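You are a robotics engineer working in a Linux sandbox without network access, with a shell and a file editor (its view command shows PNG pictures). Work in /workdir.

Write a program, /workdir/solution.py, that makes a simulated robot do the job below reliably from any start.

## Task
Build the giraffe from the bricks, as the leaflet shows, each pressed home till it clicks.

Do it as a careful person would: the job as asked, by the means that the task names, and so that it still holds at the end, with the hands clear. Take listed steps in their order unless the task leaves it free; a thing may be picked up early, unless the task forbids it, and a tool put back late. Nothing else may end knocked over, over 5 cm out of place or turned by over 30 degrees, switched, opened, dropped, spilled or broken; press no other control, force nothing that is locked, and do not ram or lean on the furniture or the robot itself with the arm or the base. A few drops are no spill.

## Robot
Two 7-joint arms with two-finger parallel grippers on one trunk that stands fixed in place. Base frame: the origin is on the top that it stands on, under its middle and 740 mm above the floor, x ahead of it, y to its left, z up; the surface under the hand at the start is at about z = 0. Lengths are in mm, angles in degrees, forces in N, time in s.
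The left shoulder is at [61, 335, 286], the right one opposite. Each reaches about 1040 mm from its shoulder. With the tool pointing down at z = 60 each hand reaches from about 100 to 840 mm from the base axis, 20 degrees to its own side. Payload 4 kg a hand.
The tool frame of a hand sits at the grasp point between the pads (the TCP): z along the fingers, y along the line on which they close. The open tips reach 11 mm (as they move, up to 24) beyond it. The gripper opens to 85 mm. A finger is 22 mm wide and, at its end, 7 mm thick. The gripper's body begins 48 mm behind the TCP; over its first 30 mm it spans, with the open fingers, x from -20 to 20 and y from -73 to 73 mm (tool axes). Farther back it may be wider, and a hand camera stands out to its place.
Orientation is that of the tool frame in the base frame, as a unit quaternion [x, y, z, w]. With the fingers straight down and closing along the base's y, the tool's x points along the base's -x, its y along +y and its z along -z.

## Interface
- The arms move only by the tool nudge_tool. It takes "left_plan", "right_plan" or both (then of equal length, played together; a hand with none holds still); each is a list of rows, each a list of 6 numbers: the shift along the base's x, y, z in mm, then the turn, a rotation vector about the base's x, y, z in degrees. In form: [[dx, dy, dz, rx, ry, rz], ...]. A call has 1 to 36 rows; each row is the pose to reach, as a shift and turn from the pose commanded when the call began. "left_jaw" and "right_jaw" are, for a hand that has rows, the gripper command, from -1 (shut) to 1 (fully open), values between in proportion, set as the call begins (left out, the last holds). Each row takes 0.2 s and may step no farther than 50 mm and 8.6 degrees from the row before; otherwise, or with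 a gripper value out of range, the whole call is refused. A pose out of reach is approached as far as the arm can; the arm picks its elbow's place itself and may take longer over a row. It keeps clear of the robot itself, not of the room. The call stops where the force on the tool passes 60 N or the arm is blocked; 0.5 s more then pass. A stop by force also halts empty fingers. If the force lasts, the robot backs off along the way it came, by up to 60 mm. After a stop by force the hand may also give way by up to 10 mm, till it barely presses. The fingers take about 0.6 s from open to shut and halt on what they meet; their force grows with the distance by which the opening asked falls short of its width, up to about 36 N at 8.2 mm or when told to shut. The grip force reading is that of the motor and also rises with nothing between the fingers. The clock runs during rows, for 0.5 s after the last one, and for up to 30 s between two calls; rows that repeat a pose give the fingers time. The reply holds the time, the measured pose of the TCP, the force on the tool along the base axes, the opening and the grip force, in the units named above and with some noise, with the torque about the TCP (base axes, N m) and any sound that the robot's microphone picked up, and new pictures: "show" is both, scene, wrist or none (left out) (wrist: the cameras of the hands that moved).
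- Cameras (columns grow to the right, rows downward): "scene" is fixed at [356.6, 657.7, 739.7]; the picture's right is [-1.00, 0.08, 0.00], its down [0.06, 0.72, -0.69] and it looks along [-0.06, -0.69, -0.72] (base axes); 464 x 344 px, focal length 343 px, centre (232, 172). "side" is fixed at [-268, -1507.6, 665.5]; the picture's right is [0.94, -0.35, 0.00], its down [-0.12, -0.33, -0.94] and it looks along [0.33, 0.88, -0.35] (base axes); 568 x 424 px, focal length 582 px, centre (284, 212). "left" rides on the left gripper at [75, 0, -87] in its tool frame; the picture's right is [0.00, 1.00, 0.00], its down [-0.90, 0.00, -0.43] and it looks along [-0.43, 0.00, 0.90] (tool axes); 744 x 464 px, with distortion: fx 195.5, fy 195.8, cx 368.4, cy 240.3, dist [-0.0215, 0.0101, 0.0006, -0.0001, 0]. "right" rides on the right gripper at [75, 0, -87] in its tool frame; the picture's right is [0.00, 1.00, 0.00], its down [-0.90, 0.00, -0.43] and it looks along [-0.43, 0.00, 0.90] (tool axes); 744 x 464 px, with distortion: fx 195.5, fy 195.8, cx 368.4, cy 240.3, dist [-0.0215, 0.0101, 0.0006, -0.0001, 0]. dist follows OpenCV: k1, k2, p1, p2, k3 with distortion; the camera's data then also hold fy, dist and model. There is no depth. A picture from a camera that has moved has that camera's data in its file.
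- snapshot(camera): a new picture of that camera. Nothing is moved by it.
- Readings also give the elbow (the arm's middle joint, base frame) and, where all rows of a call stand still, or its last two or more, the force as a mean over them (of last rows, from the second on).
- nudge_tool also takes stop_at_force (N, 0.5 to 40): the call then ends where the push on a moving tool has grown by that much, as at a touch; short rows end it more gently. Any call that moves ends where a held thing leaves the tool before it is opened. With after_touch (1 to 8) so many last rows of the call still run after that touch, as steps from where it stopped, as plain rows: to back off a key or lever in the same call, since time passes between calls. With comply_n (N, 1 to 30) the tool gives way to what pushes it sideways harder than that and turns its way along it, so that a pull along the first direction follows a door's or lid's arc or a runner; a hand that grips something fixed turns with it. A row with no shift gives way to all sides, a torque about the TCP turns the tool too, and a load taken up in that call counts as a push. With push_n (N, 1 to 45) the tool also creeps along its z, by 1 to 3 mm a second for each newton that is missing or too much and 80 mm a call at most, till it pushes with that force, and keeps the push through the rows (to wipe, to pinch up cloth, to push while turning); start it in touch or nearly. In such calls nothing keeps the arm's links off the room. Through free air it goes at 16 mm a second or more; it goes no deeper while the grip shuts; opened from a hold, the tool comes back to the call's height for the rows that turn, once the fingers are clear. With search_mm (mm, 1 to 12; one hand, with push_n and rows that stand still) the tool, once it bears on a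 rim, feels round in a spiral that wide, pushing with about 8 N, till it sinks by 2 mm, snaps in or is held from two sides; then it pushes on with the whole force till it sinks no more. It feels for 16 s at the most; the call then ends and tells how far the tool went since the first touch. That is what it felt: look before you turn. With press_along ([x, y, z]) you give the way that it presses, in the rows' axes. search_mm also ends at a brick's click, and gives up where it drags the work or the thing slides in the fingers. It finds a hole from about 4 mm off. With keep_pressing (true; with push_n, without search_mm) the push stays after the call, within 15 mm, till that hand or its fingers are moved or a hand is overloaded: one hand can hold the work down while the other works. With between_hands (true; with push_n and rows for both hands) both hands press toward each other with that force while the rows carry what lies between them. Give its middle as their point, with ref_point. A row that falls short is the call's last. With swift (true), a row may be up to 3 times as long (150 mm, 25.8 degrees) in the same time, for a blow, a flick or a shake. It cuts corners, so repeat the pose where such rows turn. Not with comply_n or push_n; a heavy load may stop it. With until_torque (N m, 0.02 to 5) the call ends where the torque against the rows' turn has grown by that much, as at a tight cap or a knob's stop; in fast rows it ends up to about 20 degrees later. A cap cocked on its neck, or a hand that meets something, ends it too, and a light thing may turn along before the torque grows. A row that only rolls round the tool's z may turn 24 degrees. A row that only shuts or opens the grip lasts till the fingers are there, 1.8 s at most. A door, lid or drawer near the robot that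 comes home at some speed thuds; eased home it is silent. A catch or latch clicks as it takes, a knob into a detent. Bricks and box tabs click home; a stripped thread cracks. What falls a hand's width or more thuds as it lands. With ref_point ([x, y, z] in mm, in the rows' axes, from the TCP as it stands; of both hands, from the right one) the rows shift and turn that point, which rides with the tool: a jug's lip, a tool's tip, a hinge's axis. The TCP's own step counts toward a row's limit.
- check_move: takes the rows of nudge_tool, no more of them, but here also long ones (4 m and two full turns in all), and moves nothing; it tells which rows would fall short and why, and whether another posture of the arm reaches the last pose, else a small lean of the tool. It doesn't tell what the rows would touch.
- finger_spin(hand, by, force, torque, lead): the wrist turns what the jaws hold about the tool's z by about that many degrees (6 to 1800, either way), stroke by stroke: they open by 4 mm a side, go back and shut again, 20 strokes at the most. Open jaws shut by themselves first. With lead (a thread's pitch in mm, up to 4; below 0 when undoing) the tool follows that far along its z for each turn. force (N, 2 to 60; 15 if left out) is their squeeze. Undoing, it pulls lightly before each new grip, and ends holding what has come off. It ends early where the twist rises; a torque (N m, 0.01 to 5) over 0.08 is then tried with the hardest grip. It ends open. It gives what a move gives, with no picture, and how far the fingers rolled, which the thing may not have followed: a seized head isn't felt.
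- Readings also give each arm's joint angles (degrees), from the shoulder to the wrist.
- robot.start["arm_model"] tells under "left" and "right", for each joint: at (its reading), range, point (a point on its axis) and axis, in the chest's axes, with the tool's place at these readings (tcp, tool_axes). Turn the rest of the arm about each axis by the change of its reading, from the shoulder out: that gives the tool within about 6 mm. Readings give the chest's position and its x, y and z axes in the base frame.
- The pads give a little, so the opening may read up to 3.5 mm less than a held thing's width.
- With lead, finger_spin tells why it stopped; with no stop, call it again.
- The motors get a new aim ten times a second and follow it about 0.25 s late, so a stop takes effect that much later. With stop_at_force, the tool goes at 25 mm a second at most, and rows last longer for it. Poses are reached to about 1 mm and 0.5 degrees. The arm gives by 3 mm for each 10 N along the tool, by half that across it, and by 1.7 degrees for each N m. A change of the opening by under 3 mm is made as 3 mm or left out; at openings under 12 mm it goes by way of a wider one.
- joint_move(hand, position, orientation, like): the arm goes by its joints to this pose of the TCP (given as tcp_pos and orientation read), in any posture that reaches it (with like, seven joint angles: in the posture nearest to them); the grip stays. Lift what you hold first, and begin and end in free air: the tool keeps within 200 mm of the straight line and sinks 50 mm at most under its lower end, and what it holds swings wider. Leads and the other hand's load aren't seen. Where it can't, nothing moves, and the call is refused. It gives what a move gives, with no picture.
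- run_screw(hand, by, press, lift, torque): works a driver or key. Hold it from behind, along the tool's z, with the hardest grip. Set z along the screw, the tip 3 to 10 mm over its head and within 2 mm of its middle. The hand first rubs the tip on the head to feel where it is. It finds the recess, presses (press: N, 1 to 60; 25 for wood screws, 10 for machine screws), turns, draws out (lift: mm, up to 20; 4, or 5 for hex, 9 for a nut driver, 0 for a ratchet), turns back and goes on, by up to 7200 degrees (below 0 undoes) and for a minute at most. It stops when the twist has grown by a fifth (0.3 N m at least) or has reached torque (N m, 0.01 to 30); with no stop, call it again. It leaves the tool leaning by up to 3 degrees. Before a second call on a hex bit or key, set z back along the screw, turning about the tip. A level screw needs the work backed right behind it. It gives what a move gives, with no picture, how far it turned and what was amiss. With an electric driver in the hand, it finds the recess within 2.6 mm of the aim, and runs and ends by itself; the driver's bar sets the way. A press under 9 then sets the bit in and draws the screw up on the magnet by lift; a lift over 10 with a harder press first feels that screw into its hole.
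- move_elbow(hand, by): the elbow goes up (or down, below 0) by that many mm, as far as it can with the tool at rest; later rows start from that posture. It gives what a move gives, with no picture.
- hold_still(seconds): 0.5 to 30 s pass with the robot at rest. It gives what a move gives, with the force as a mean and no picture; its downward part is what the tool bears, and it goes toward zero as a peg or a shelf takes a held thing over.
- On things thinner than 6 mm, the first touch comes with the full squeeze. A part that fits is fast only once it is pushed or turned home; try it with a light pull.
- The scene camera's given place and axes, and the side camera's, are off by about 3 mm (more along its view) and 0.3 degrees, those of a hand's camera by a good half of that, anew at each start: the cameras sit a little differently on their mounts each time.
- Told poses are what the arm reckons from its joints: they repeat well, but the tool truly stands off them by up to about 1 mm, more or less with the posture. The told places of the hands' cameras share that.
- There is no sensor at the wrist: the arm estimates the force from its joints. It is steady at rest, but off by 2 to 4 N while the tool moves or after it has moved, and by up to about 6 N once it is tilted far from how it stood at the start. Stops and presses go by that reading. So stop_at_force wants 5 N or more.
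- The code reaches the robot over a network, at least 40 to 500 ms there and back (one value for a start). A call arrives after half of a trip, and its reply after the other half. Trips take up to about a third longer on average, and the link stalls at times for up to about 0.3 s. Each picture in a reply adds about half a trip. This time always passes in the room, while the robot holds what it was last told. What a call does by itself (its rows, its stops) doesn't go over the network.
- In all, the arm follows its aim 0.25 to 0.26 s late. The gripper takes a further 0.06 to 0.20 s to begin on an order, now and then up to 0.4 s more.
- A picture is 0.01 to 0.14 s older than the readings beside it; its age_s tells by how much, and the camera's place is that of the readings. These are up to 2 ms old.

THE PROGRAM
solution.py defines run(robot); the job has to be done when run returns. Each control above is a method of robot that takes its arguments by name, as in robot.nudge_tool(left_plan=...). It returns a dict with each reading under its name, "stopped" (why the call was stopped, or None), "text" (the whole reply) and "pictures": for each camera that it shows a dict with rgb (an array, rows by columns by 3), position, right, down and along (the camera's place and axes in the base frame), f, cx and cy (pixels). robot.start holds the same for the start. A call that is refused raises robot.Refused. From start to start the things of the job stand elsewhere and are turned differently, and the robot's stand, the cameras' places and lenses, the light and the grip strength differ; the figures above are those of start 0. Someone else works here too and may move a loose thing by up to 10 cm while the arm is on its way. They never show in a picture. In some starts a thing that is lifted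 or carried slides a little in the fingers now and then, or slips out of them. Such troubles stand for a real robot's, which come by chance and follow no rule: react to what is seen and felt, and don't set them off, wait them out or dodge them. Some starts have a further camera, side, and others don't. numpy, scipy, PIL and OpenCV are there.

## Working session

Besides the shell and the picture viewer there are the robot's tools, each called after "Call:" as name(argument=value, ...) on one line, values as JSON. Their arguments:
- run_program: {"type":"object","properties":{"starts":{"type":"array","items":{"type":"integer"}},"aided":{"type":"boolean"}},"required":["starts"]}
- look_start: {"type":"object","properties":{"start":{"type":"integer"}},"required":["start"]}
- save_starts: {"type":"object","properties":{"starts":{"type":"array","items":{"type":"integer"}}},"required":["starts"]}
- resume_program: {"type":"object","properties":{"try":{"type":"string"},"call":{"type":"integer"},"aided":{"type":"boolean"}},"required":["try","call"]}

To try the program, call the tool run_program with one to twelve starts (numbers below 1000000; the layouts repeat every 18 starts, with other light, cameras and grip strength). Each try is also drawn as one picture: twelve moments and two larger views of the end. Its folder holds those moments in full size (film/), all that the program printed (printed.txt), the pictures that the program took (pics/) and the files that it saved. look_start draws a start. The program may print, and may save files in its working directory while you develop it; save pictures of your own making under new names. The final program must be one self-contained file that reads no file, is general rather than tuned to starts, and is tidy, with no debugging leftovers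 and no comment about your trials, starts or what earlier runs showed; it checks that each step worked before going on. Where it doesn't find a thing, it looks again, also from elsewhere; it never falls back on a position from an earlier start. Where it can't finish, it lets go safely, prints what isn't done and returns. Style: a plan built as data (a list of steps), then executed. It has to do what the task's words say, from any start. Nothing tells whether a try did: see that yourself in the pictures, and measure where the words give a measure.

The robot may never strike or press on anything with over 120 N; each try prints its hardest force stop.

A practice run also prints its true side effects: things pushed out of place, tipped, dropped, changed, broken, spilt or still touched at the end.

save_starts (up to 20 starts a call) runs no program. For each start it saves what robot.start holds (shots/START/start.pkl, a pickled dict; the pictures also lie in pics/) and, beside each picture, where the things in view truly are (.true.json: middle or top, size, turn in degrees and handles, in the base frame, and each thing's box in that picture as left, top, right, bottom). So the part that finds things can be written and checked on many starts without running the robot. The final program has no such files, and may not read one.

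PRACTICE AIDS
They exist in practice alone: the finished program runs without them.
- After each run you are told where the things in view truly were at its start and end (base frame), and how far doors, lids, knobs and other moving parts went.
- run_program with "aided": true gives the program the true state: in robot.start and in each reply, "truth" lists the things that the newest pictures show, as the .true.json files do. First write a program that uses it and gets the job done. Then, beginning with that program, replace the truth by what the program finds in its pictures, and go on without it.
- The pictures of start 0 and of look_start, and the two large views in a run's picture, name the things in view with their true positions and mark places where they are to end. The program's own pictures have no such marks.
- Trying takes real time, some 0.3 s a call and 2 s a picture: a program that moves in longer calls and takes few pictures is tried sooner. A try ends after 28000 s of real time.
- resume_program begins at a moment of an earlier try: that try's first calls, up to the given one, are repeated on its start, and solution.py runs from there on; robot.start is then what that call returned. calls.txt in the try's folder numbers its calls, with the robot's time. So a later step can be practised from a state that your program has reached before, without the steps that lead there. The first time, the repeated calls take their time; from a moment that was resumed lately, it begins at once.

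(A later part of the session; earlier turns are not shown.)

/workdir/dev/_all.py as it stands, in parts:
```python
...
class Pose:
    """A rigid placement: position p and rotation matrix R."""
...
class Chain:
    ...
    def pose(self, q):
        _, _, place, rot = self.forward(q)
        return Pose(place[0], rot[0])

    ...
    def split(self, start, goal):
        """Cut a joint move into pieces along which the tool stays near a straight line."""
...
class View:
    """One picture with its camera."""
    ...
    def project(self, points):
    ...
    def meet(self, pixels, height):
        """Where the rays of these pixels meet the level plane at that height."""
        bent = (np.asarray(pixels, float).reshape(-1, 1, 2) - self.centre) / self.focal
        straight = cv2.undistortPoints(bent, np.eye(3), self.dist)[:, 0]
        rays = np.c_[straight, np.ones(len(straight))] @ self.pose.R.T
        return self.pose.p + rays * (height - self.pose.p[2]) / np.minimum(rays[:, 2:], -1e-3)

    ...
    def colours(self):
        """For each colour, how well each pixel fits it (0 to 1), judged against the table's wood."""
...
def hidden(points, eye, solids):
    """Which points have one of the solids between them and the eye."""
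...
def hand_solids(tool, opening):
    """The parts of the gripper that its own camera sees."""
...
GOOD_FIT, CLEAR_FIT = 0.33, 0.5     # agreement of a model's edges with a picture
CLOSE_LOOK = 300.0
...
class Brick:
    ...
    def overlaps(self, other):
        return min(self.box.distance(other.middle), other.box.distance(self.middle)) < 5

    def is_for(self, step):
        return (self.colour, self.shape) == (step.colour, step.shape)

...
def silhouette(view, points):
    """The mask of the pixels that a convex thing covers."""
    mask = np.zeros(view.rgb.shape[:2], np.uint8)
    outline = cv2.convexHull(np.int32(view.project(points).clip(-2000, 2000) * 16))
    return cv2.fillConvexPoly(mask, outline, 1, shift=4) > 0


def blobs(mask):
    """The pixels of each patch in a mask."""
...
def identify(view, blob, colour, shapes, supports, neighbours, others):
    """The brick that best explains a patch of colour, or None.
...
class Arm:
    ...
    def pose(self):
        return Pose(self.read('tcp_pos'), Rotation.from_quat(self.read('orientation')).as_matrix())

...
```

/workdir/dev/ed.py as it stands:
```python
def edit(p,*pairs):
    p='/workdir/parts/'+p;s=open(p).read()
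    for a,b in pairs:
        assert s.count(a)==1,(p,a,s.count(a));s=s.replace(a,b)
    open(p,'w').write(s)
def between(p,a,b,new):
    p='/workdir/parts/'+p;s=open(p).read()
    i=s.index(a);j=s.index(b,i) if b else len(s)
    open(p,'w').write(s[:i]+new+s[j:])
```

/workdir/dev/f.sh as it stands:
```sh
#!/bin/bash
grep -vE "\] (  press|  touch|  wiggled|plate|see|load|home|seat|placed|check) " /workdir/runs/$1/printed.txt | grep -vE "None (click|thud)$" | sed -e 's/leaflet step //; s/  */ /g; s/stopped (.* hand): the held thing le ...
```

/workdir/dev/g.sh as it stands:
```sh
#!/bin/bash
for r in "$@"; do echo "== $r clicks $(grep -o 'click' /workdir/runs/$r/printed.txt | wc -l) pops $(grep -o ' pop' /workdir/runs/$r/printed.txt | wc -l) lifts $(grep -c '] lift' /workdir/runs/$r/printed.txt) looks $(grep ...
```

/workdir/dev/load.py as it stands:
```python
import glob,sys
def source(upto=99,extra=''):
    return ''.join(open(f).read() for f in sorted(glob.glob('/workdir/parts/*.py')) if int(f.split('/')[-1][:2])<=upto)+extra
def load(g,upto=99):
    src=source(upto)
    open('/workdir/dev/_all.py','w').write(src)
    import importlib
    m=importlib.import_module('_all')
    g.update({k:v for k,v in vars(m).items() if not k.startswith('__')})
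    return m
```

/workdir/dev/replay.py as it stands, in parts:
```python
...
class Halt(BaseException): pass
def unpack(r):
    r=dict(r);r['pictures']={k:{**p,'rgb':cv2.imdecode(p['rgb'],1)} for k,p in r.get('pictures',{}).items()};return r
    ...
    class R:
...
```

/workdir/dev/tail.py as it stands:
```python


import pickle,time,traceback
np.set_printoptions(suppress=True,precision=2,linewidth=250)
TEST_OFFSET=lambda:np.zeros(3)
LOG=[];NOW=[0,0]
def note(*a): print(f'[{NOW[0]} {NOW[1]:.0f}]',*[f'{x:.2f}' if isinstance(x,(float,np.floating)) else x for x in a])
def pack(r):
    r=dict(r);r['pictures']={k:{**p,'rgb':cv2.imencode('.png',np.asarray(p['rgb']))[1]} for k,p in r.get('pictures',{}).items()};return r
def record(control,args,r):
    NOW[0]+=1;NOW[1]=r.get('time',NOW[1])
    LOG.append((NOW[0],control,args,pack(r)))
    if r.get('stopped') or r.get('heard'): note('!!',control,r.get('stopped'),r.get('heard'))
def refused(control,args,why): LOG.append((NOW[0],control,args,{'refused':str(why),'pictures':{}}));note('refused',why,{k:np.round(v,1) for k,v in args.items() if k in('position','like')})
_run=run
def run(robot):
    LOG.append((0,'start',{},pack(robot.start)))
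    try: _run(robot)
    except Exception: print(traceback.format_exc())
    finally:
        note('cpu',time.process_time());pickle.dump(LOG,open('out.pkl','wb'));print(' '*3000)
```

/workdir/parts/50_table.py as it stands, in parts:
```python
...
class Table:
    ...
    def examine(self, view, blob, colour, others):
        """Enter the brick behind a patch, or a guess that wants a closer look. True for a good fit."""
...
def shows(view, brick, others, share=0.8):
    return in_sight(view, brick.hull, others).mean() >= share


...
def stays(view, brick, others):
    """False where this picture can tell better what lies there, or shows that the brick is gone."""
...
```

View /workdir/view/a.png

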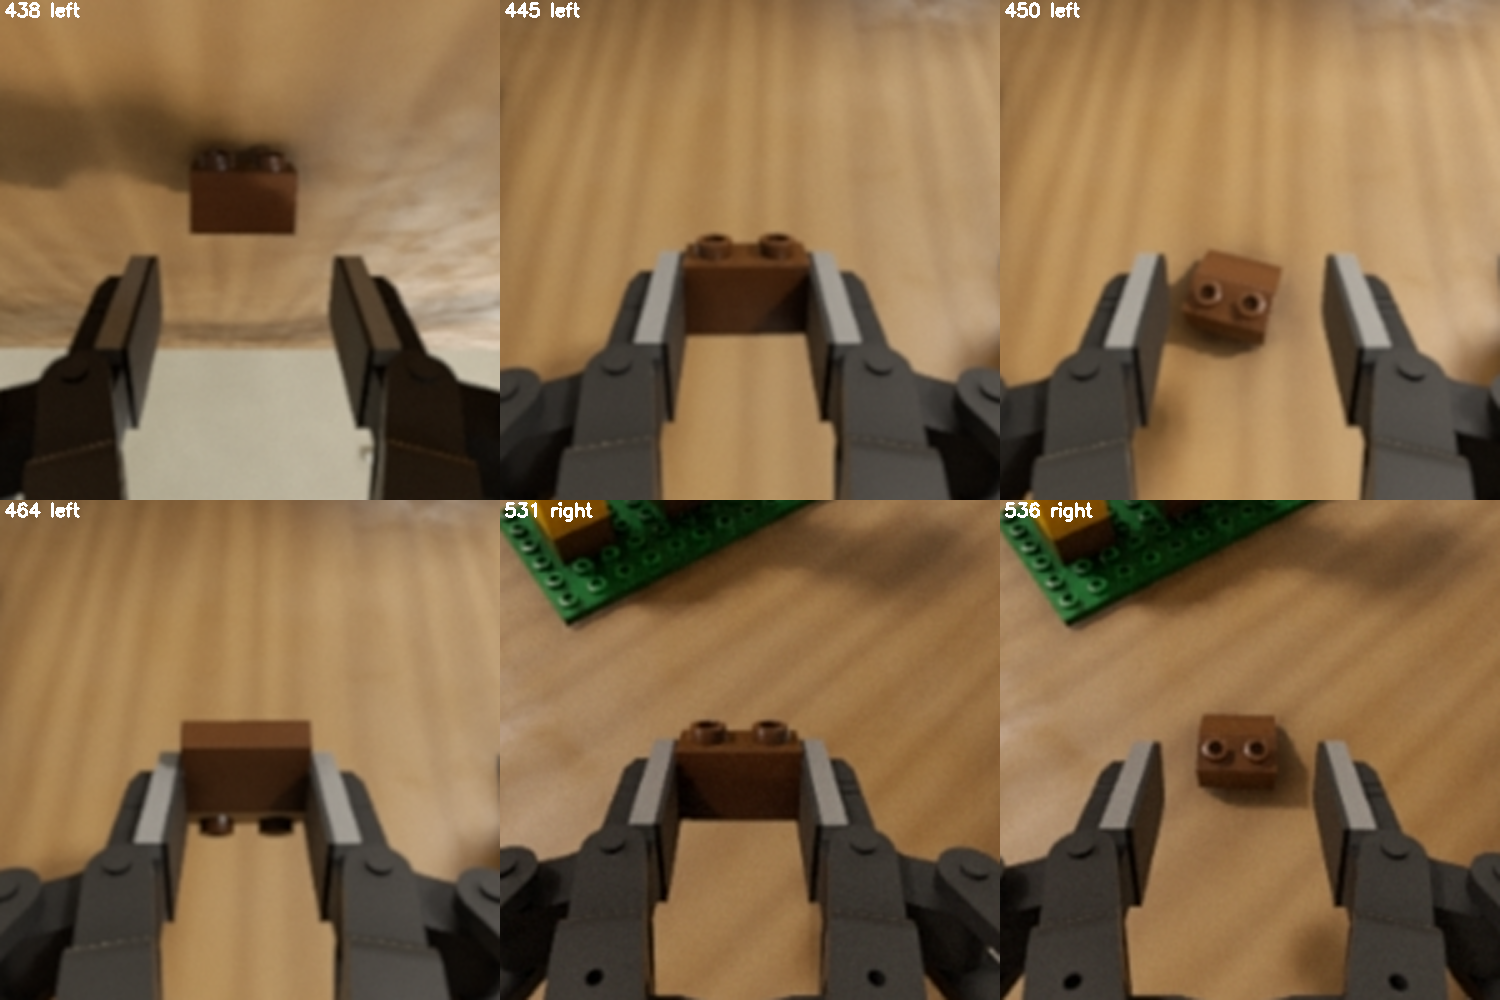

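```bash
cd /workdir/dev; cat > idt.py <<'E'
"""python idt.py RUN call colour x,y : candidates of identify"""
from replay import *
import sys
from scipy.spatial.transform import Rotation as Ro
LOG=pickle.load(open(f'/workdir/runs/{sys.argv[1]}/out.pkl','rb'));M.note=lambda *a:0
def at(call):
    rd={}
    for n,c,a,r in LOG:
        if 'refused' in r: continue
        rd.update(r)
        if n==call: break
    s=a['camera'];v=M.View(unpack(r)['pictures'][s])
    tool=M.Pose(np.array(rd[s+'_tcp_pos']),Ro.from_quat(rd[s+'_orientation']).as_matrix())
    return v,M.hand_solids(tool,rd[s+'_grip_width'])
if __name__=='__main__':
  for call in map(int,sys.argv[2].split(',')):
    v,hand=at(call);col=sys.argv[3];xy=np.array(list(map(float,sys.argv[4].split(',')))+[12])
    blob=min(M.blobs(v.colours[col]>0.4),key=lambda b:np.linalg.norm(b.mean(0)-v.project(xy)))
    f0=M.fit_brick
    def f1(view,blob,colour,guess,lean,sup,oth):
        b=f0(view,blob,colour,guess,lean,sup,oth)
        print('  guess %.2f'%guess.score,guess.pose.p,round(guess.pose.yaw),guess.pose.R[2],'->',b and (b.pose.p,round(b.pose.yaw),round(b.score,2),round(b.worth,2)));return b
    M.fit_brick=f1
    print(call,len(blob),v.pose.p);b=M.identify(v,blob,col,[M.SLOPE],[],[],hand);M.fit_brick=f0
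    print(b.pose.p,b.pose.R[2],b.score)
E
OMP_NUM_THREADS=1 python idt.py 023_start56 450,456,458,536 brown 382,-95
```

```text
450 1086 [380.3 -20.2 192. ]
  guess 13.71 [382.9 -86.8  -0. ] -100 [0. 0. 1.] -> (array([382.4, -87.1,  -0.1]), -105, 0.62, np.float64(19.48))
  guess 12.25 [380.6 -91.1  15.9] -110 [1. 0. 0.] -> (array([381.4, -90.4,  15.9]), -107, 0.52, np.float64(14.06))
  guess 12.10 [386.7 -67.6  15.9] -10 [0. 1. 0.] -> (array([387.5, -68.2,  15.9]), -15, 0.53, np.float64(11.57))
  guess 12.01 [384.9 -75.4  15.3] 80 [-0.7  0.  -0.7] -> (array([385.6, -75.7,  15. ]), 74, 0.48, np.float64(14.22))
  guess 12.00 [386.7 -67.5  15.9] 80 [1. 0. 0.] -> (array([387.5, -68.1,  15.8]), 76, 0.49, np.float64(10.74))
  guess 11.88 [383.7 -81.   23.5] 160 [-0.  0. -1.] -> (array([383.9, -81.3,  23.5]), 164, 0.42, np.float64(12.17))
  guess 11.86 [386.6 -67.7  15.9] 170 [ 0. -1.  0.] -> (array([387.5, -68.3,  16. ]), 166, 0.52, np.float64(11.12))
  guess 11.49 [383.7 -81.   23.5] -110 [-0.  0. -1.] -> (array([383.9, -81.5,  23.5]), -106, 0.41, np.float64(11.85))
  guess 11.20 [383.7 -81.   23.5] -20 [-0.  0. -1.] -> (array([384. , -81.3,  23.5]), -16, 0.42, np.float64(11.73))
[382.4 -87.1  -0.1] [-0. -0.  1.] 0.6163880554912444
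456 1430 [ 343.4 -225.1   97.9]
  guess 14.28 [380.7 -92.   15.3] -100 [-0.7  0.  -0.7] -> (array([379.9, -93.7,  15.2]), -100, 0.46, np.float64(14.72))
  guess 14.01 [382.5 -83.    0. ] -100 [0. 0. 1.] -> (array([382.7, -84.4,   0. ]), -104, 0.6, np.float64(21.21))
  guess 13.26 [381.8 -83.3  15.3] 80 [-0.7  0.  -0.7] -> (array([384.1, -83.8,  15.1]), 75, 0.67, np.float64(13.35))
  guess 11.47 [380.7 -89.7  23.5] 80 [-0.  0. -1.] -> (array([380.6, -89.5,  23.4]), 79, 0.43, np.float64(11.99))
  guess 11.27 [380.7 -92.4  15.9] -110 [1. 0. 0.] -> (array([380.2, -93.3,  15.8]), -106, 0.38, np.float64(11.09))
  guess 11.17 [380.7 -92.2  15.9] -20 [ 0. -1.  0.] -> (array([380.3, -93.1,  15.9]), -16, 0.36, np.float64(10.45))
  guess 11.02 [381.2 -92.3  15.9] 170 [0. 1. 0.] -> (array([380.2, -93.2,  16. ]), 165, 0.36, np.float64(10.22))
  guess 10.81 [ 375.7 -110.5   23.5] -100 [-0.  0. -1.] -> (array([ 376. , -110.6,   23.4]), -101, 0.3, np.float64(7.6))
  guess 10.58 [382. -85.   0.] 170 [0. 0. 1.] -> (array([382. , -85.2,  -0. ]), 167, 0.41, np.float64(12.94))
[382.7 -84.4   0. ] [0. 0. 1.] 0.5987859566472684
458 1674 [ 345.1 -217.6   77.3]
  guess 15.55 [380.4 -94.7  15.3] -110 [-0.7  0.  -0.7] -> (array([380.2, -95. ,  15.1]), -111, 0.43, np.float64(15.55))
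  guess 13.75 [382.9 -81.8  -0. ] -100 [0. 0. 1.] -> (array([382.8, -84.4,   0. ]), -105, 0.59, np.float64(21.32))
  guess 12.92 [383.9 -88.1  15.3] 70 [-0.7  0.  -0.7] -> (array([385.2, -84.4,  15.2]), 66, 0.44, np.float64(11.01))
  guess 12.83 [ 377.7 -102.5   15.9] -110 [1. 0. 0.] -> (array([ 377.5, -102. ,   16. ]), -113, 0.36, np.float64(12.95))
  guess 11.88 [378.6 -99.3  15.9] -20 [ 0. -1.  0.] -> (array([ 377.7, -102.2,   15.9]), -17, 0.33, np.float64(11.77))
  guess 11.47 [378.6 -99.2  15.9] 170 [0. 1. 0.] -> (array([ 377.6, -102.1,   15.8]), 164, 0.32, np.float64(11.38))
  guess 11.45 [380.4 -90.9  23.5] 80 [-0.  0. -1.] -> (array([380.2, -91. ,  23.5]), 79, 0.35, np.float64(10.15))
  guess 10.83 [ 376.8 -106.2   23.5] -100 [-0.  0. -1.] -> (array([ 377. , -104.6,   23.5]), -101, 0.29, np.float64(8.23))
  guess 10.21 [380.2 -94.3  23.5] 170 [-0.  0. -1.] -> (array([380.9, -92.3,  23.4]), 171, 0.4, np.float64(8.82))
[382.8 -84.4   0. ] [-0.  0.  1.] 0.594381393135439
536 853 [ 436.3 -155.8  191.9]
  guess 13.38 [374.6 -95.7  -0. ] 130 [0. 0. 1.] -> (array([373.6, -95.1,  -0.1]), 133, 0.56, np.float64(18.18))
  guess 12.15 [374.5 -92.7  15.9] 130 [1. 0. 0.] -> (array([374.2, -93.2,  16. ]), 131, 0.37, np.float64(10.59))
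  guess 11.78 [ 390.1 -110.    15.9] 40 [ 0. -1.  0.] -> (array([ 390.1, -109.7,   15.9]), 42, 0.45, np.float64(12.37))
  guess 11.08 [ 389.4 -109.3   15.9] -140 [0. 1. 0.] -> (array([ 390.1, -109.6,   15.9]), -137, 0.45, np.float64(11.72))
  guess 11.07 [ 380.6 -101.7   23.5] -140 [-0.  0. -1.] -> (array([ 380.6, -101.2,   23.5]), -139, 0.38, np.float64(12.49))
  guess 11.06 [ 381.3 -102.4   23.5] 40 [-0.  0. -1.] -> (array([ 381.3, -101.8,   23.4]), 43, 0.38, np.float64(11.59))
  guess 10.68 [ 390.3 -109.9   15.9] -40 [1. 0. 0.] -> (array([ 390.6, -109.5,   15.8]), -39, 0.36, np.float64(8.85))
  guess 10.50 [ 381.3 -102.4   23.5] -50 [-0.  0. -1.] -> (array([ 381.3, -101.8,   23.4]), -47, 0.37, np.float64(10.76))
  guess 10.27 [ 380.6 -101.7   23.5] 130 [-0.  0. -1.] -> (array([ 380.6, -101.2,   23.5]), 131, 0.37, np.float64(11.79))
[373.6 -95.1  -0.1] [-0.  0.  1.] 0.5610707816088997
```

```bash
cd /workdir/dev; cat > e3.py <<'E'
from ed import *
between('50_table.py','''        for brick in list(self.bricks):
            if brick in self.bricks and shows''','''    def examine(''','''        stale = [brick for brick in self.bricks if shows(view, brick, others) and not stays(view, brick, others)]
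        self.bricks = [brick for brick in self.bricks if brick not in stale]
        for colour in self.wanted:
            tried = np.zeros(view.rgb.shape[:2], bool)
            for _ in range(3):
                taken = np.zeros(tried.shape, np.uint8)
                for brick in self.bricks + [brick for brick in self.standing if brick.colour == colour]:
                    taken |= silhouette(view, brick.hull)
                taken = cv2.dilate(taken, np.ones((5, 5), np.uint8)) > 0
                for blob in blobs((view.colours[colour] > 0.4) & ~taken & ~tried):
                    on_hand = hidden(view.meet(blob[::10], 0), view.pose.p, hand).mean() > 0.5
                    tried[blob[:, 1], blob[:, 0]] = on_hand or not self.examine(view, blob, colour, others)
        for brick in stale:     # in glare or shade its colour may not show
            again = any(one.is_for(brick) and one.overlaps(brick) and one.score > CLEAR_FIT for one in self.bricks)
            if not again and brick.score > GOOD_FIT and np.linalg.norm(brick.pose.p - view.pose.p) < CLOSE_LOOK:
                self.examine(view, np.argwhere(silhouette(view, brick.hull))[:, ::-1], brick.colour, others)

''')
E
python e3.py; cd ..; dev/make.sh; sed -i 's/|cpu|/|cpu|last look True 0.[5-9]|/' dev/g.sh; grep -h "] placed" runs/02[123]_*/printed.txt | awk '{print $NF}' | sort | uniq -c
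```

```text
2283 solution.py
     60 brown
     36 lime
     54 orange
    126 yellow
```

Call:
run_program(starts=[71,56,60,61,64,70], aided=true)

```text
start 71: the program ran to its end; ended at 319 s after 148 calls; force stops 0; side effects: none; picture: runs/024_start71/film.png
truly, at the start (base frame, mm): green base plate middle [384.0, 96.0, 5.0], turned 174.0 degrees; brown two-by-two brick middle [590.0, -47.0, 12.0], turned 8.0 degrees; brown two-by-two brick middle [500.0, -68.0, 12.0], turned 144.0 degrees; light green two-by-two brick middle [839.0, -155.0, 12.0], turned -151.0 degrees; yellow two-by-two brick middle [709.0, 43.0, 12.0], turned -153.0 degrees; yellow two-by-two brick middle [778.0, 46.0, 12.0], turned 36.0 degrees; light green two-by-two sloped brick middle [392.0, -96.0, 12.0], turned 168.0 degrees; yellow two-by-six brick middle [595.0, 65.0, 12.0], turned 66.0 degrees; yellow two-by-two sloped brick middle [759.0, -102.0, 12.0], turned 78.0 degrees; orange two-by-two brick middle [394.0, 240.0, 12.0], turned 83.0 degrees; yellow two-by-two brick middle [782.0, 156.0, 12.0], turned 131.0 degrees; orange two-by-two brick middle [135.0, 25.0, 12.0], turned -9.0 degrees; yellow two-by-two brick middle [219.0, -17.0, 12.0], turned -137.0 degrees; orange two-by-two brick middle [691.0, 209.0, 12.0], turned 109.0 degrees; yellow two-by-four brick middle [187.0, 112.0, 12.0], turned -63.0 degrees; brown two-by-two sloped brick middle [721.0, 108.0, 12.0], turned -107.0 degrees
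truly, at the end (base frame, mm): green base plate middle [384.0, 96.0, 5.0], turned 174.0 degrees; brown two-by-two brick middle [448.0, 89.0, 18.0], turned -6.0 degrees; brown two-by-two brick middle [384.0, 96.0, 18.0], turned 174.0 degrees; light green two-by-two brick middle [815.0, -186.0, 12.0], turned 170.0 degrees; yellow two-by-two brick middle [709.0, 43.0, 12.0], turned -153.0 degrees; yellow two-by-two brick middle [778.0, 46.0, 12.0], turned 36.0 degrees; light green two-by-two sloped brick middle [392.0, -96.0, 12.0], turned 168.0 degrees; yellow two-by-six brick middle [595.0, 65.0, 12.0], turned 66.0 degrees; yellow two-by-two sloped brick middle [759.0, -102.0, 12.0], turned 78.0 degrees; orange two-by-two brick middle [394.0, 240.0, 12.0], turned 83.0 degrees; yellow two-by-two brick middle [782.0, 156.0, 12.0], turned 131.0 degrees; orange two-by-two brick middle [135.0, 25.0, 12.0], turned -9.0 degrees; yellow two-by-two brick middle [219.0, -17.0, 12.0], turned -137.0 degrees; orange two-by-two brick middle [691.0, 209.0, 12.0], turned 109.0 degrees; yellow two-by-four brick middle [187.0, 112.0, 12.0], turned -63.0 degrees; brown two-by-two sloped brick middle [721.0, 108.0, 12.0], turned -107.0 degrees

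start 56: the program ran to its end; ended at 1688 s after 760 calls; force stops 0; side effects: giraffe on the floor; picture: runs/024_start56/film.png
truly, at the start (base frame, mm): green base plate middle [229.0, -5.0, 5.0], turned 81.0 degrees; brown two-by-two brick middle [337.0, 104.0, 12.0], turned -117.0 degrees; brown two-by-two brick middle [322.0, 397.0, 12.0], turned 6.0 degrees; light green two-by-two brick middle [239.0, 240.0, 12.0], turned 3.0 degrees; yellow two-by-two brick middle [273.0, -165.0, 12.0], turned 40.0 degrees; yellow two-by-two brick middle [401.0, 47.0, 12.0], turned -4.0 degrees; light green two-by-two sloped brick middle [344.0, -125.0, 12.0], turned 57.0 degrees; yellow two-by-six brick middle [106.0, 177.0, 12.0], turned -162.0 degrees; yellow two-by-two sloped brick middle [148.0, -166.0, 12.0], turned -88.0 degrees; orange two-by-two brick middle [120.0, -228.0, 12.0], turned 89.0 degrees; yellow two-by-two brick middle [213.0, 368.0, 12.0], turned -147.0 degrees; orange two-by-two brick middle [404.0, -164.0, 12.0], turned -99.0 degrees; yellow two-by-two brick middle [214.0, -271.0, 12.0], turned -98.0 degrees; orange two-by-two brick middle [84.0, 60.0, 12.0], turned 11.0 degrees; yellow two-by-four brick middle [298.0, -247.0, 12.0], turned -56.0 degrees; brown two-by-two sloped brick middle [278.0, 135.0, 12.0], turned -116.0 degrees
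truly, at the end (base frame, mm): green base plate middle [228.0, -6.0, 5.0], turned 81.0 degrees; brown two-by-two brick middle [228.0, -6.0, 18.0], turned -99.0 degrees; brown two-by-two brick middle [218.0, -69.0, 18.0], turned -9.0 degrees; light green two-by-two brick middle [239.0, 57.0, 18.0], turned -9.0 degrees; yellow two-by-two brick middle [228.0, -6.0, 76.0], turned 81.0 degrees; yellow two-by-two brick middle [218.0, -69.0, 37.0], turned -9.0 degrees; light green two-by-two sloped brick middle [239.0, 57.0, 37.0], turned 81.0 degrees; yellow two-by-six brick middle [223.0, -37.0, 57.0], turned 81.0 degrees; yellow two-by-two sloped brick middle [218.0, -69.0, 76.0], turned -99.0 degrees; orange two-by-two brick middle [228.0, -6.0, 95.0], turned 171.0 degrees; yellow two-by-two brick middle [228.0, -6.0, 114.0], turned -99.0 degrees; orange two-by-two brick middle [223.0, -37.0, 76.0], turned -99.0 degrees; yellow two-by-two brick middle [228.0, -6.0, 37.0], turned -99.0 degrees; orange two-by-two brick middle [228.0, -6.0, 134.0], turned -10.0 degrees; yellow two-by-four brick middle [231.0, 10.0, 153.0], turned -100.0 degrees; brown two-by-two sloped brick middle [37.0, 1209.0, -728.0], turned 148.0 degrees

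start 60: the program ran to its end; ended at 906 s after 454 calls; force stops 0; side effects: none; picture: runs/024_start60/film.png
truly, at the start (base frame, mm): green base plate middle [137.0, -88.0, 5.0], turned 72.0 degrees; brown two-by-two brick middle [382.0, -57.0, 12.0], turned 152.0 degrees; brown two-by-two brick middle [209.0, 316.0, 12.0], turned 171.0 degrees; light green two-by-two brick middle [32.0, 89.0, 12.0], turned 120.0 degrees; yellow two-by-two brick middle [308.0, 74.0, 12.0], turned 154.0 degrees; yellow two-by-two brick middle [203.0, 127.0, 12.0], turned 147.0 degrees; light green two-by-two sloped brick middle [211.0, 63.0, 12.0], turned 81.0 degrees; yellow two-by-six brick middle [331.0, 247.0, 12.0], turned -98.0 degrees; yellow two-by-two sloped brick middle [257.0, -32.0, 12.0], turned 152.0 degrees; orange two-by-two brick middle [396.0, -164.0, 12.0], turned -110.0 degrees; yellow two-by-two brick middle [242.0, 407.0, 12.0], turned -57.0 degrees; orange two-by-two brick middle [197.0, -394.0, 12.0], turned 164.0 degrees; yellow two-by-two brick middle [285.0, 136.0, 12.0], turned -89.0 degrees; orange two-by-two brick middle [443.0, 23.0, 12.0], turned 70.0 degrees; yellow two-by-four brick middle [299.0, -313.0, 12.0], turned 155.0 degrees; brown two-by-two sloped brick middle [20.0, 257.0, 12.0], turned -88.0 degrees
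truly, at the end (base frame, mm): green base plate middle [140.0, -87.0, 5.0], turned 73.0 degrees; brown two-by-two brick middle [121.0, -148.0, 18.0], turned 163.0 degrees; brown two-by-two brick middle [140.0, -87.0, 18.0], turned 163.0 degrees; light green two-by-two brick middle [158.0, -25.0, 18.0], turned 73.0 degrees; yellow two-by-two brick middle [121.0, -148.0, 37.0], turned 73.0 degrees; yellow two-by-two brick middle [140.0, -87.0, 76.0], turned 164.0 degrees; light green two-by-two sloped brick middle [158.0, -25.0, 37.0], turned 73.0 degrees; yellow two-by-six brick middle [131.0, -117.0, 57.0], turned -107.0 degrees; yellow two-by-two sloped brick middle [121.0, -148.0, 76.0], turned -107.0 degrees; orange two-by-two brick middle [130.0, -117.0, 76.0], turned -107.0 degrees; yellow two-by-two brick middle [140.0, -87.0, 114.0], turned 163.0 degrees; orange two-by-two brick middle [140.0, -87.0, 133.0], turned 163.0 degrees; yellow two-by-two brick middle [140.0, -87.0, 37.0], turned -107.0 degrees; orange two-by-two brick middle [140.0, -87.0, 95.0], turned 73.0 degrees; yellow two-by-four brick middle [144.0, -71.0, 153.0], turned 74.0 degrees; brown two-by-two sloped brick middle [140.0, -87.0, 172.0], turned 74.0 degrees

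start 61: the program ran to its end; ended at 807 s after 451 calls; force stops 0; side effects: none; picture: runs/024_start61/film.png
truly, at the start (base frame, mm): green base plate middle [237.0, -120.0, 5.0], turned 88.0 degrees; brown two-by-two brick middle [378.0, 154.0, 12.0], turned 74.0 degrees; brown two-by-two brick middle [236.0, 199.0, 12.0], turned 24.0 degrees; light green two-by-two brick middle [405.0, 225.0, 12.0], turned 104.0 degrees; yellow two-by-two brick middle [119.0, -117.0, 12.0], turned -172.0 degrees; yellow two-by-two brick middle [109.0, 17.0, 12.0], turned 69.0 degrees; light green two-by-two sloped brick middle [232.0, 27.0, 12.0], turned -77.0 degrees; yellow two-by-six brick middle [181.0, 387.0, 12.0], turned -165.0 degrees; yellow two-by-two sloped brick middle [448.0, 126.0, 12.0], turned 72.0 degrees; orange two-by-two brick middle [362.0, -160.0, 12.0], turned 106.0 degrees; yellow two-by-two brick middle [226.0, 118.0, 12.0], turned -47.0 degrees; orange two-by-two brick middle [397.0, -248.0, 12.0], turned 59.0 degrees; yellow two-by-two brick middle [45.0, -211.0, 12.0], turned -120.0 degrees; orange two-by-two brick middle [416.0, -85.0, 12.0], turned -89.0 degrees; yellow two-by-four brick middle [237.0, -328.0, 12.0], turned -31.0 degrees; brown two-by-two sloped brick middle [134.0, 146.0, 12.0], turned -166.0 degrees
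truly, at the end (base frame, mm): green base plate middle [236.0, -123.0, 5.0], turned 86.0 degrees; brown two-by-two brick middle [236.0, -123.0, 18.0], turned -4.0 degrees; brown two-by-two brick middle [232.0, -187.0, 18.0], turned -94.0 degrees; light green two-by-two brick middle [240.0, -59.0, 18.0], turned 86.0 degrees; yellow two-by-two brick middle [232.0, -187.0, 37.0], turned 176.0 degrees; yellow two-by-two brick middle [236.0, -123.0, 114.0], turned 86.0 degrees; light green two-by-two sloped brick middle [240.0, -59.0, 37.0], turned 86.0 degrees; yellow two-by-six brick middle [234.0, -155.0, 57.0], turned -94.0 degrees; yellow two-by-two sloped brick middle [232.0, -187.0, 76.0], turned -94.0 degrees; orange two-by-two brick middle [234.0, -155.0, 76.0], turned 86.0 degrees; yellow two-by-two brick middle [236.0, -123.0, 76.0], turned -94.0 degrees; orange two-by-two brick middle [236.0, -123.0, 95.0], turned 86.0 degrees; yellow two-by-two brick middle [236.0, -123.0, 37.0], turned -94.0 degrees; orange two-by-two brick middle [236.0, -123.0, 133.0], turned -94.0 degrees; yellow two-by-four brick middle [237.0, -107.0, 153.0], turned -94.0 degrees; brown two-by-two sloped brick middle [236.0, -123.0, 172.0], turned 86.0 degrees

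start 64: the program ran to its end; ended at 761 s after 419 calls; force stops 0; side effects: none; picture: runs/024_start64/film.png
truly, at the start (base frame, mm): green base plate middle [420.0, -57.0, 5.0], turned -169.0 degrees; brown two-by-two brick middle [346.0, 60.0, 12.0], turned 82.0 degrees; brown two-by-two brick middle [68.0, -205.0, 12.0], turned 58.0 degrees; light green two-by-two brick middle [210.0, 159.0, 12.0], turned -132.0 degrees; yellow two-by-two brick middle [240.0, -308.0, 12.0], turned -63.0 degrees; yellow two-by-two brick middle [239.0, -93.0, 12.0], turned 46.0 degrees; light green two-by-two sloped brick middle [777.0, -86.0, 12.0], turned 24.0 degrees; yellow two-by-six brick middle [483.0, -234.0, 12.0], turned 122.0 degrees; yellow two-by-two sloped brick middle [207.0, 81.0, 12.0], turned -9.0 degrees; orange two-by-two brick middle [714.0, -6.0, 12.0], turned -111.0 degrees; yellow two-by-two brick middle [319.0, -234.0, 12.0], turned -112.0 degrees; orange two-by-two brick middle [575.0, -16.0, 12.0], turned 90.0 degrees; yellow two-by-two brick middle [421.0, 70.0, 12.0], turned -57.0 degrees; orange two-by-two brick middle [164.0, 17.0, 12.0], turned -68.0 degrees; yellow two-by-four brick middle [682.0, -122.0, 12.0], turned -148.0 degrees; brown two-by-two sloped brick middle [555.0, 113.0, 12.0], turned -159.0 degrees
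truly, at the end (base frame, mm): green base plate middle [422.0, -51.0, 5.0], turned -167.0 degrees; brown two-by-two brick middle [422.0, -51.0, 18.0], turned 103.0 degrees; brown two-by-two brick middle [360.0, -65.0, 18.0], turned 103.0 degrees; light green two-by-two brick middle [484.0, -36.0, 18.0], turned -167.0 degrees; yellow two-by-two brick middle [422.0, -51.0, 114.0], turned 13.0 degrees; yellow two-by-two brick middle [422.0, -51.0, 37.0], turned 13.0 degrees; light green two-by-two sloped brick middle [484.0, -36.0, 37.0], turned 13.0 degrees; yellow two-by-six brick middle [391.0, -58.0, 57.0], turned -167.0 degrees; yellow two-by-two sloped brick middle [360.0, -65.0, 76.0], turned -167.0 degrees; orange two-by-two brick middle [422.0, -51.0, 95.0], turned -77.0 degrees; yellow two-by-two brick middle [422.0, -51.0, 76.0], turned -77.0 degrees; orange two-by-two brick middle [422.0, -51.0, 133.0], turned 103.0 degrees; yellow two-by-two brick middle [360.0, -65.0, 37.0], turned -77.0 degrees; orange two-by-two brick middle [391.0, -58.0, 76.0], turned -77.0 degrees; yellow two-by-four brick middle [438.0, -47.0, 153.0], turned 13.0 degrees; brown two-by-two sloped brick middle [422.0, -51.0, 172.0], turned 13.0 degrees

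start 70: the program ran to its end; ended at 978 s after 461 calls; force stops 0; side effects: none; picture: runs/024_start70/film.png
truly, at the start (base frame, mm): green base plate middle [401.0, 119.0, 5.0], turned -118.0 degrees; brown two-by-two brick middle [659.0, -50.0, 12.0], turned 66.0 degrees; brown two-by-two brick middle [742.0, -1.0, 12.0], turned -110.0 degrees; light green two-by-two brick middle [582.0, 0.0, 12.0], turned -91.0 degrees; yellow two-by-two brick middle [497.0, -63.0, 12.0], turned -113.0 degrees; yellow two-by-two brick middle [751.0, -155.0, 12.0], turned -133.0 degrees; light green two-by-two sloped brick middle [182.0, 242.0, 12.0], turned -70.0 degrees; yellow two-by-six brick middle [900.0, 1.0, 12.0], turned 142.0 degrees; yellow two-by-two sloped brick middle [643.0, 117.0, 12.0], turned 149.0 degrees; orange two-by-two brick middle [196.0, -68.0, 12.0], turned 174.0 degrees; yellow two-by-two brick middle [673.0, 308.0, 12.0], turned -81.0 degrees; orange two-by-two brick middle [163.0, 41.0, 12.0], turned 118.0 degrees; yellow two-by-two brick middle [556.0, 104.0, 12.0], turned -97.0 degrees; orange two-by-two brick middle [583.0, -99.0, 12.0], turned 41.0 degrees; yellow two-by-four brick middle [213.0, 160.0, 12.0], turned -11.0 degrees; brown two-by-two sloped brick middle [712.0, 188.0, 12.0], turned 159.0 degrees
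truly, at the end (base frame, mm): green base plate middle [400.0, 115.0, 5.0], turned -116.0 degrees; brown two-by-two brick middle [372.0, 58.0, 18.0], turned 64.0 degrees; brown two-by-two brick middle [400.0, 115.0, 18.0], turned -116.0 degrees; light green two-by-two brick middle [428.0, 173.0, 18.0], turned -116.0 degrees; yellow two-by-two brick middle [400.0, 115.0, 37.0], turned -116.0 degrees; yellow two-by-two brick middle [400.0, 115.0, 114.0], turned -116.0 degrees; light green two-by-two sloped brick middle [428.0, 173.0, 37.0], turned 64.0 degrees; yellow two-by-six brick middle [386.0, 87.0, 57.0], turned 64.0 degrees; yellow two-by-two sloped brick middle [372.0, 58.0, 76.0], turned -116.0 degrees; orange two-by-two brick middle [400.0, 115.0, 95.0], turned -116.0 degrees; yellow two-by-two brick middle [400.0, 115.0, 76.0], turned -116.0 degrees; orange two-by-two brick middle [400.0, 115.0, 133.0], turned 64.0 degrees; yellow two-by-two brick middle [372.0, 58.0, 37.0], turned -116.0 degrees; orange two-by-two brick middle [386.0, 87.0, 76.0], turned 64.0 degrees; yellow two-by-four brick middle [408.0, 129.0, 153.0], turned -116.0 degrees; brown two-by-two sloped brick middle [400.0, 115.0, 172.0], turned 64.0 degrees
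```

```bash
cd /workdir; dev/g.sh 024_start{71,56,60,61,64,70} | cut -c1-170 | head -90
```

```text
== 024_start71 clicks 2 pops 0 lifts 2 looks 23
[23 66] rival 1.00 0.78
[66 138] lift 8.24
[97 201] !! nudge_tool stopped in row 3 (right hand): the held thing left the tool; the commanded pose is now the measured one None
2, lime 2x2 brick: stopped in row 3 (right hand): the held thing left the tool; the commanded pose is now the measured one
2, lime 2x2 brick: no arm can get at the brick
2, lime 2x2 brick: no arm can get at the brick
[116 242] transfer 2, lime 2x2 brick right [ 813.2 -184.95 -0.05] tool z [ 0.17 -0.03 -0.98] to [540. 220. 0.] [ 0.17 -0. -0.98]
2, lime 2x2 brick: no arm can get at the brick
2, lime 2x2 brick: no arm can get at the brick
2, lime 2x2 brick: no arm can get at the brick
2, lime 2x2 brick: no arm can get at the brick
2, lime 2x2 brick: no arm can get at the brick
Not done: 2, lime 2x2 brick
Not done: 3, yellow 2x2 brick
Not done: 3, yellow 2x2 brick
Not done: 3, lime sloped brick
Not done: 4, yellow 2x6 brick
Not done: 5, orange 2x2 brick
Not done: 5, yellow sloped brick
Not done: 5, yellow 2x2 brick
Not done: 6, orange 2x2 brick
Not done: 7, yellow 2x2 brick
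Not done: 8, orange 2x2 brick
Not done: 9, yellow 2x4 brick
Not done: 10, brown sloped brick
== 024_start56 clicks 14 pops 0 lifts 1 looks 125
[59 123] last look True 0.44 0.73
6, orange 2x2 brick: the left hand fell short
[396 762] !! joint_move SLIP
10, brown sloped brick: SLIP
10, brown sloped brick: no arm can get at the brick
[632 1363] transfer 10, brown sloped brick right [ 414.43 -765.07 15.92] tool z [-0.01 -0.64 -0.77] to [ 389.16 -116.12 15.9 ] [-0.45 -0.45 -0.77]
10, brown sloped brick: no such brick is to be seen
Not done: 10, brown sloped brick
== 024_start60 clicks 15 pops 0 lifts 1 looks 6
2, brown 2x2 brick: the seat is out of reach in this grip
[388 761] transfer 10, brown sloped brick right [ 19.79 257.86 0.09] tool z [-0.03 0.64 -0.77] to [ 304.92 -100. 0. ] [-0.64 0. -0.77]
[401 789] !! joint_move SLIP
10, brown sloped brick: SLIP
[409 808] transfer 10, brown sloped brick right [103.19 184.86 15.01] tool z [-0.59 -0.24 -0.77] to [296.52 -96.52 0. ] [-0.59 0.59 -0.56]
[416 820] last look False 0.50 0.63
The giraffe is built.
== 024_start61 clicks 15 pops 0 lifts 5 looks 11
[165 305] transfer 4, yellow 2x6 brick left [179.81 388.06 0.09] tool z [-0.62 -0.16 -0.77] to [ 60. -180. 0.] [-0.64 0. -0.77]
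[174 322] refused it found no way there; nothing moved {'position': array([223.7, 160.3, 182.2]), 'like': array([ 38.3, 25.5, 14.7, 113.1, -18.1, 77.8
The giraffe is built.
== 024_start64 clicks 15 pops 0 lifts 4 looks 15
The giraffe is built.
== 024_start70 clicks 16 pops 1 lifts 1 looks 5
[128 283] last look True 0.01 0.72
[154 340] transfer 4, yellow 2x6 brick left [896.44 2.61 -0.1 ] tool z [ 0.51 -0.4 -0.77] to [300. 300. 0.] [-0.64 0. -0.77]
5, yellow sloped brick: the brick has slid too far in the fingers
5, yellow sloped brick: the brick has slid too far in the fingers
[425 896] !! nudge_tool None pop
The giraffe is built.
```

```bash
cd /workdir; ls; wc -l parts/*.py; cat dev/g.sh dev/h.sh dev/make.sh
```

```text
dev
parts
parts_v1
parts_v2
parts_v3
parts_v4
parts_v5
pics
runs
shots
solution.py
start0
view
    16 parts/00_head.py
    74 parts/05_plan.py
    92 parts/10_geom.py
   187 parts/20_kin.py
   107 parts/30_view.py
    66 parts/35_leaflet.py
   190 parts/40_model.py
   254 parts/45_find.py
    78 parts/47_plate.py
   220 parts/50_table.py
   106 parts/55_grips.py
   133 parts/60_arm.py
   160 parts/65_choose.py
   579 parts/70_build.py
  2262 total
#!/bin/bash
for r in "$@"; do echo "== $r clicks $(grep -o 'click' /workdir/runs/$r/printed.txt | wc -l) pops $(grep -o ' pop' /workdir/runs/$r/printed.txt | wc -l) lifts $(grep -c '] lift' /workdir/runs/$r/printed.txt) looks $(grep -c '] look_at' /workdir/runs/$r/printed.txt)"; /workdir/dev/f.sh $r 150 | grep -vE "look_at|to None|\] lift (-?0|1)\.| edge |cpu|last look True 0.[5-9]|^ *$|pushed 0 0 [-0-9.]+ 0$"; done
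#!/bin/bash
awk -F'[][ ]' -v a=$2 -v b=$3 '{if ($0 ~ /^\[/) n=$2+0} n>=a && n<=b' /workdir/runs/$1/printed.txt | grep -vE "\]   (press|touch|wiggled)|\] check" | sed -e 's/leaflet step //; s/  */ /g' | cut -c1-${4:-140}
#!/bin/bash
cd /workdir
if [ "$1" = final ]; then cat parts/*.py | grep -v '#DEV$' > solution.py; else cat parts/*.py dev/tail.py $1 > solution.py; fi
python -c "import ast;ast.parse(open('/workdir/solution.py').read())" && wc -l solution.py
```

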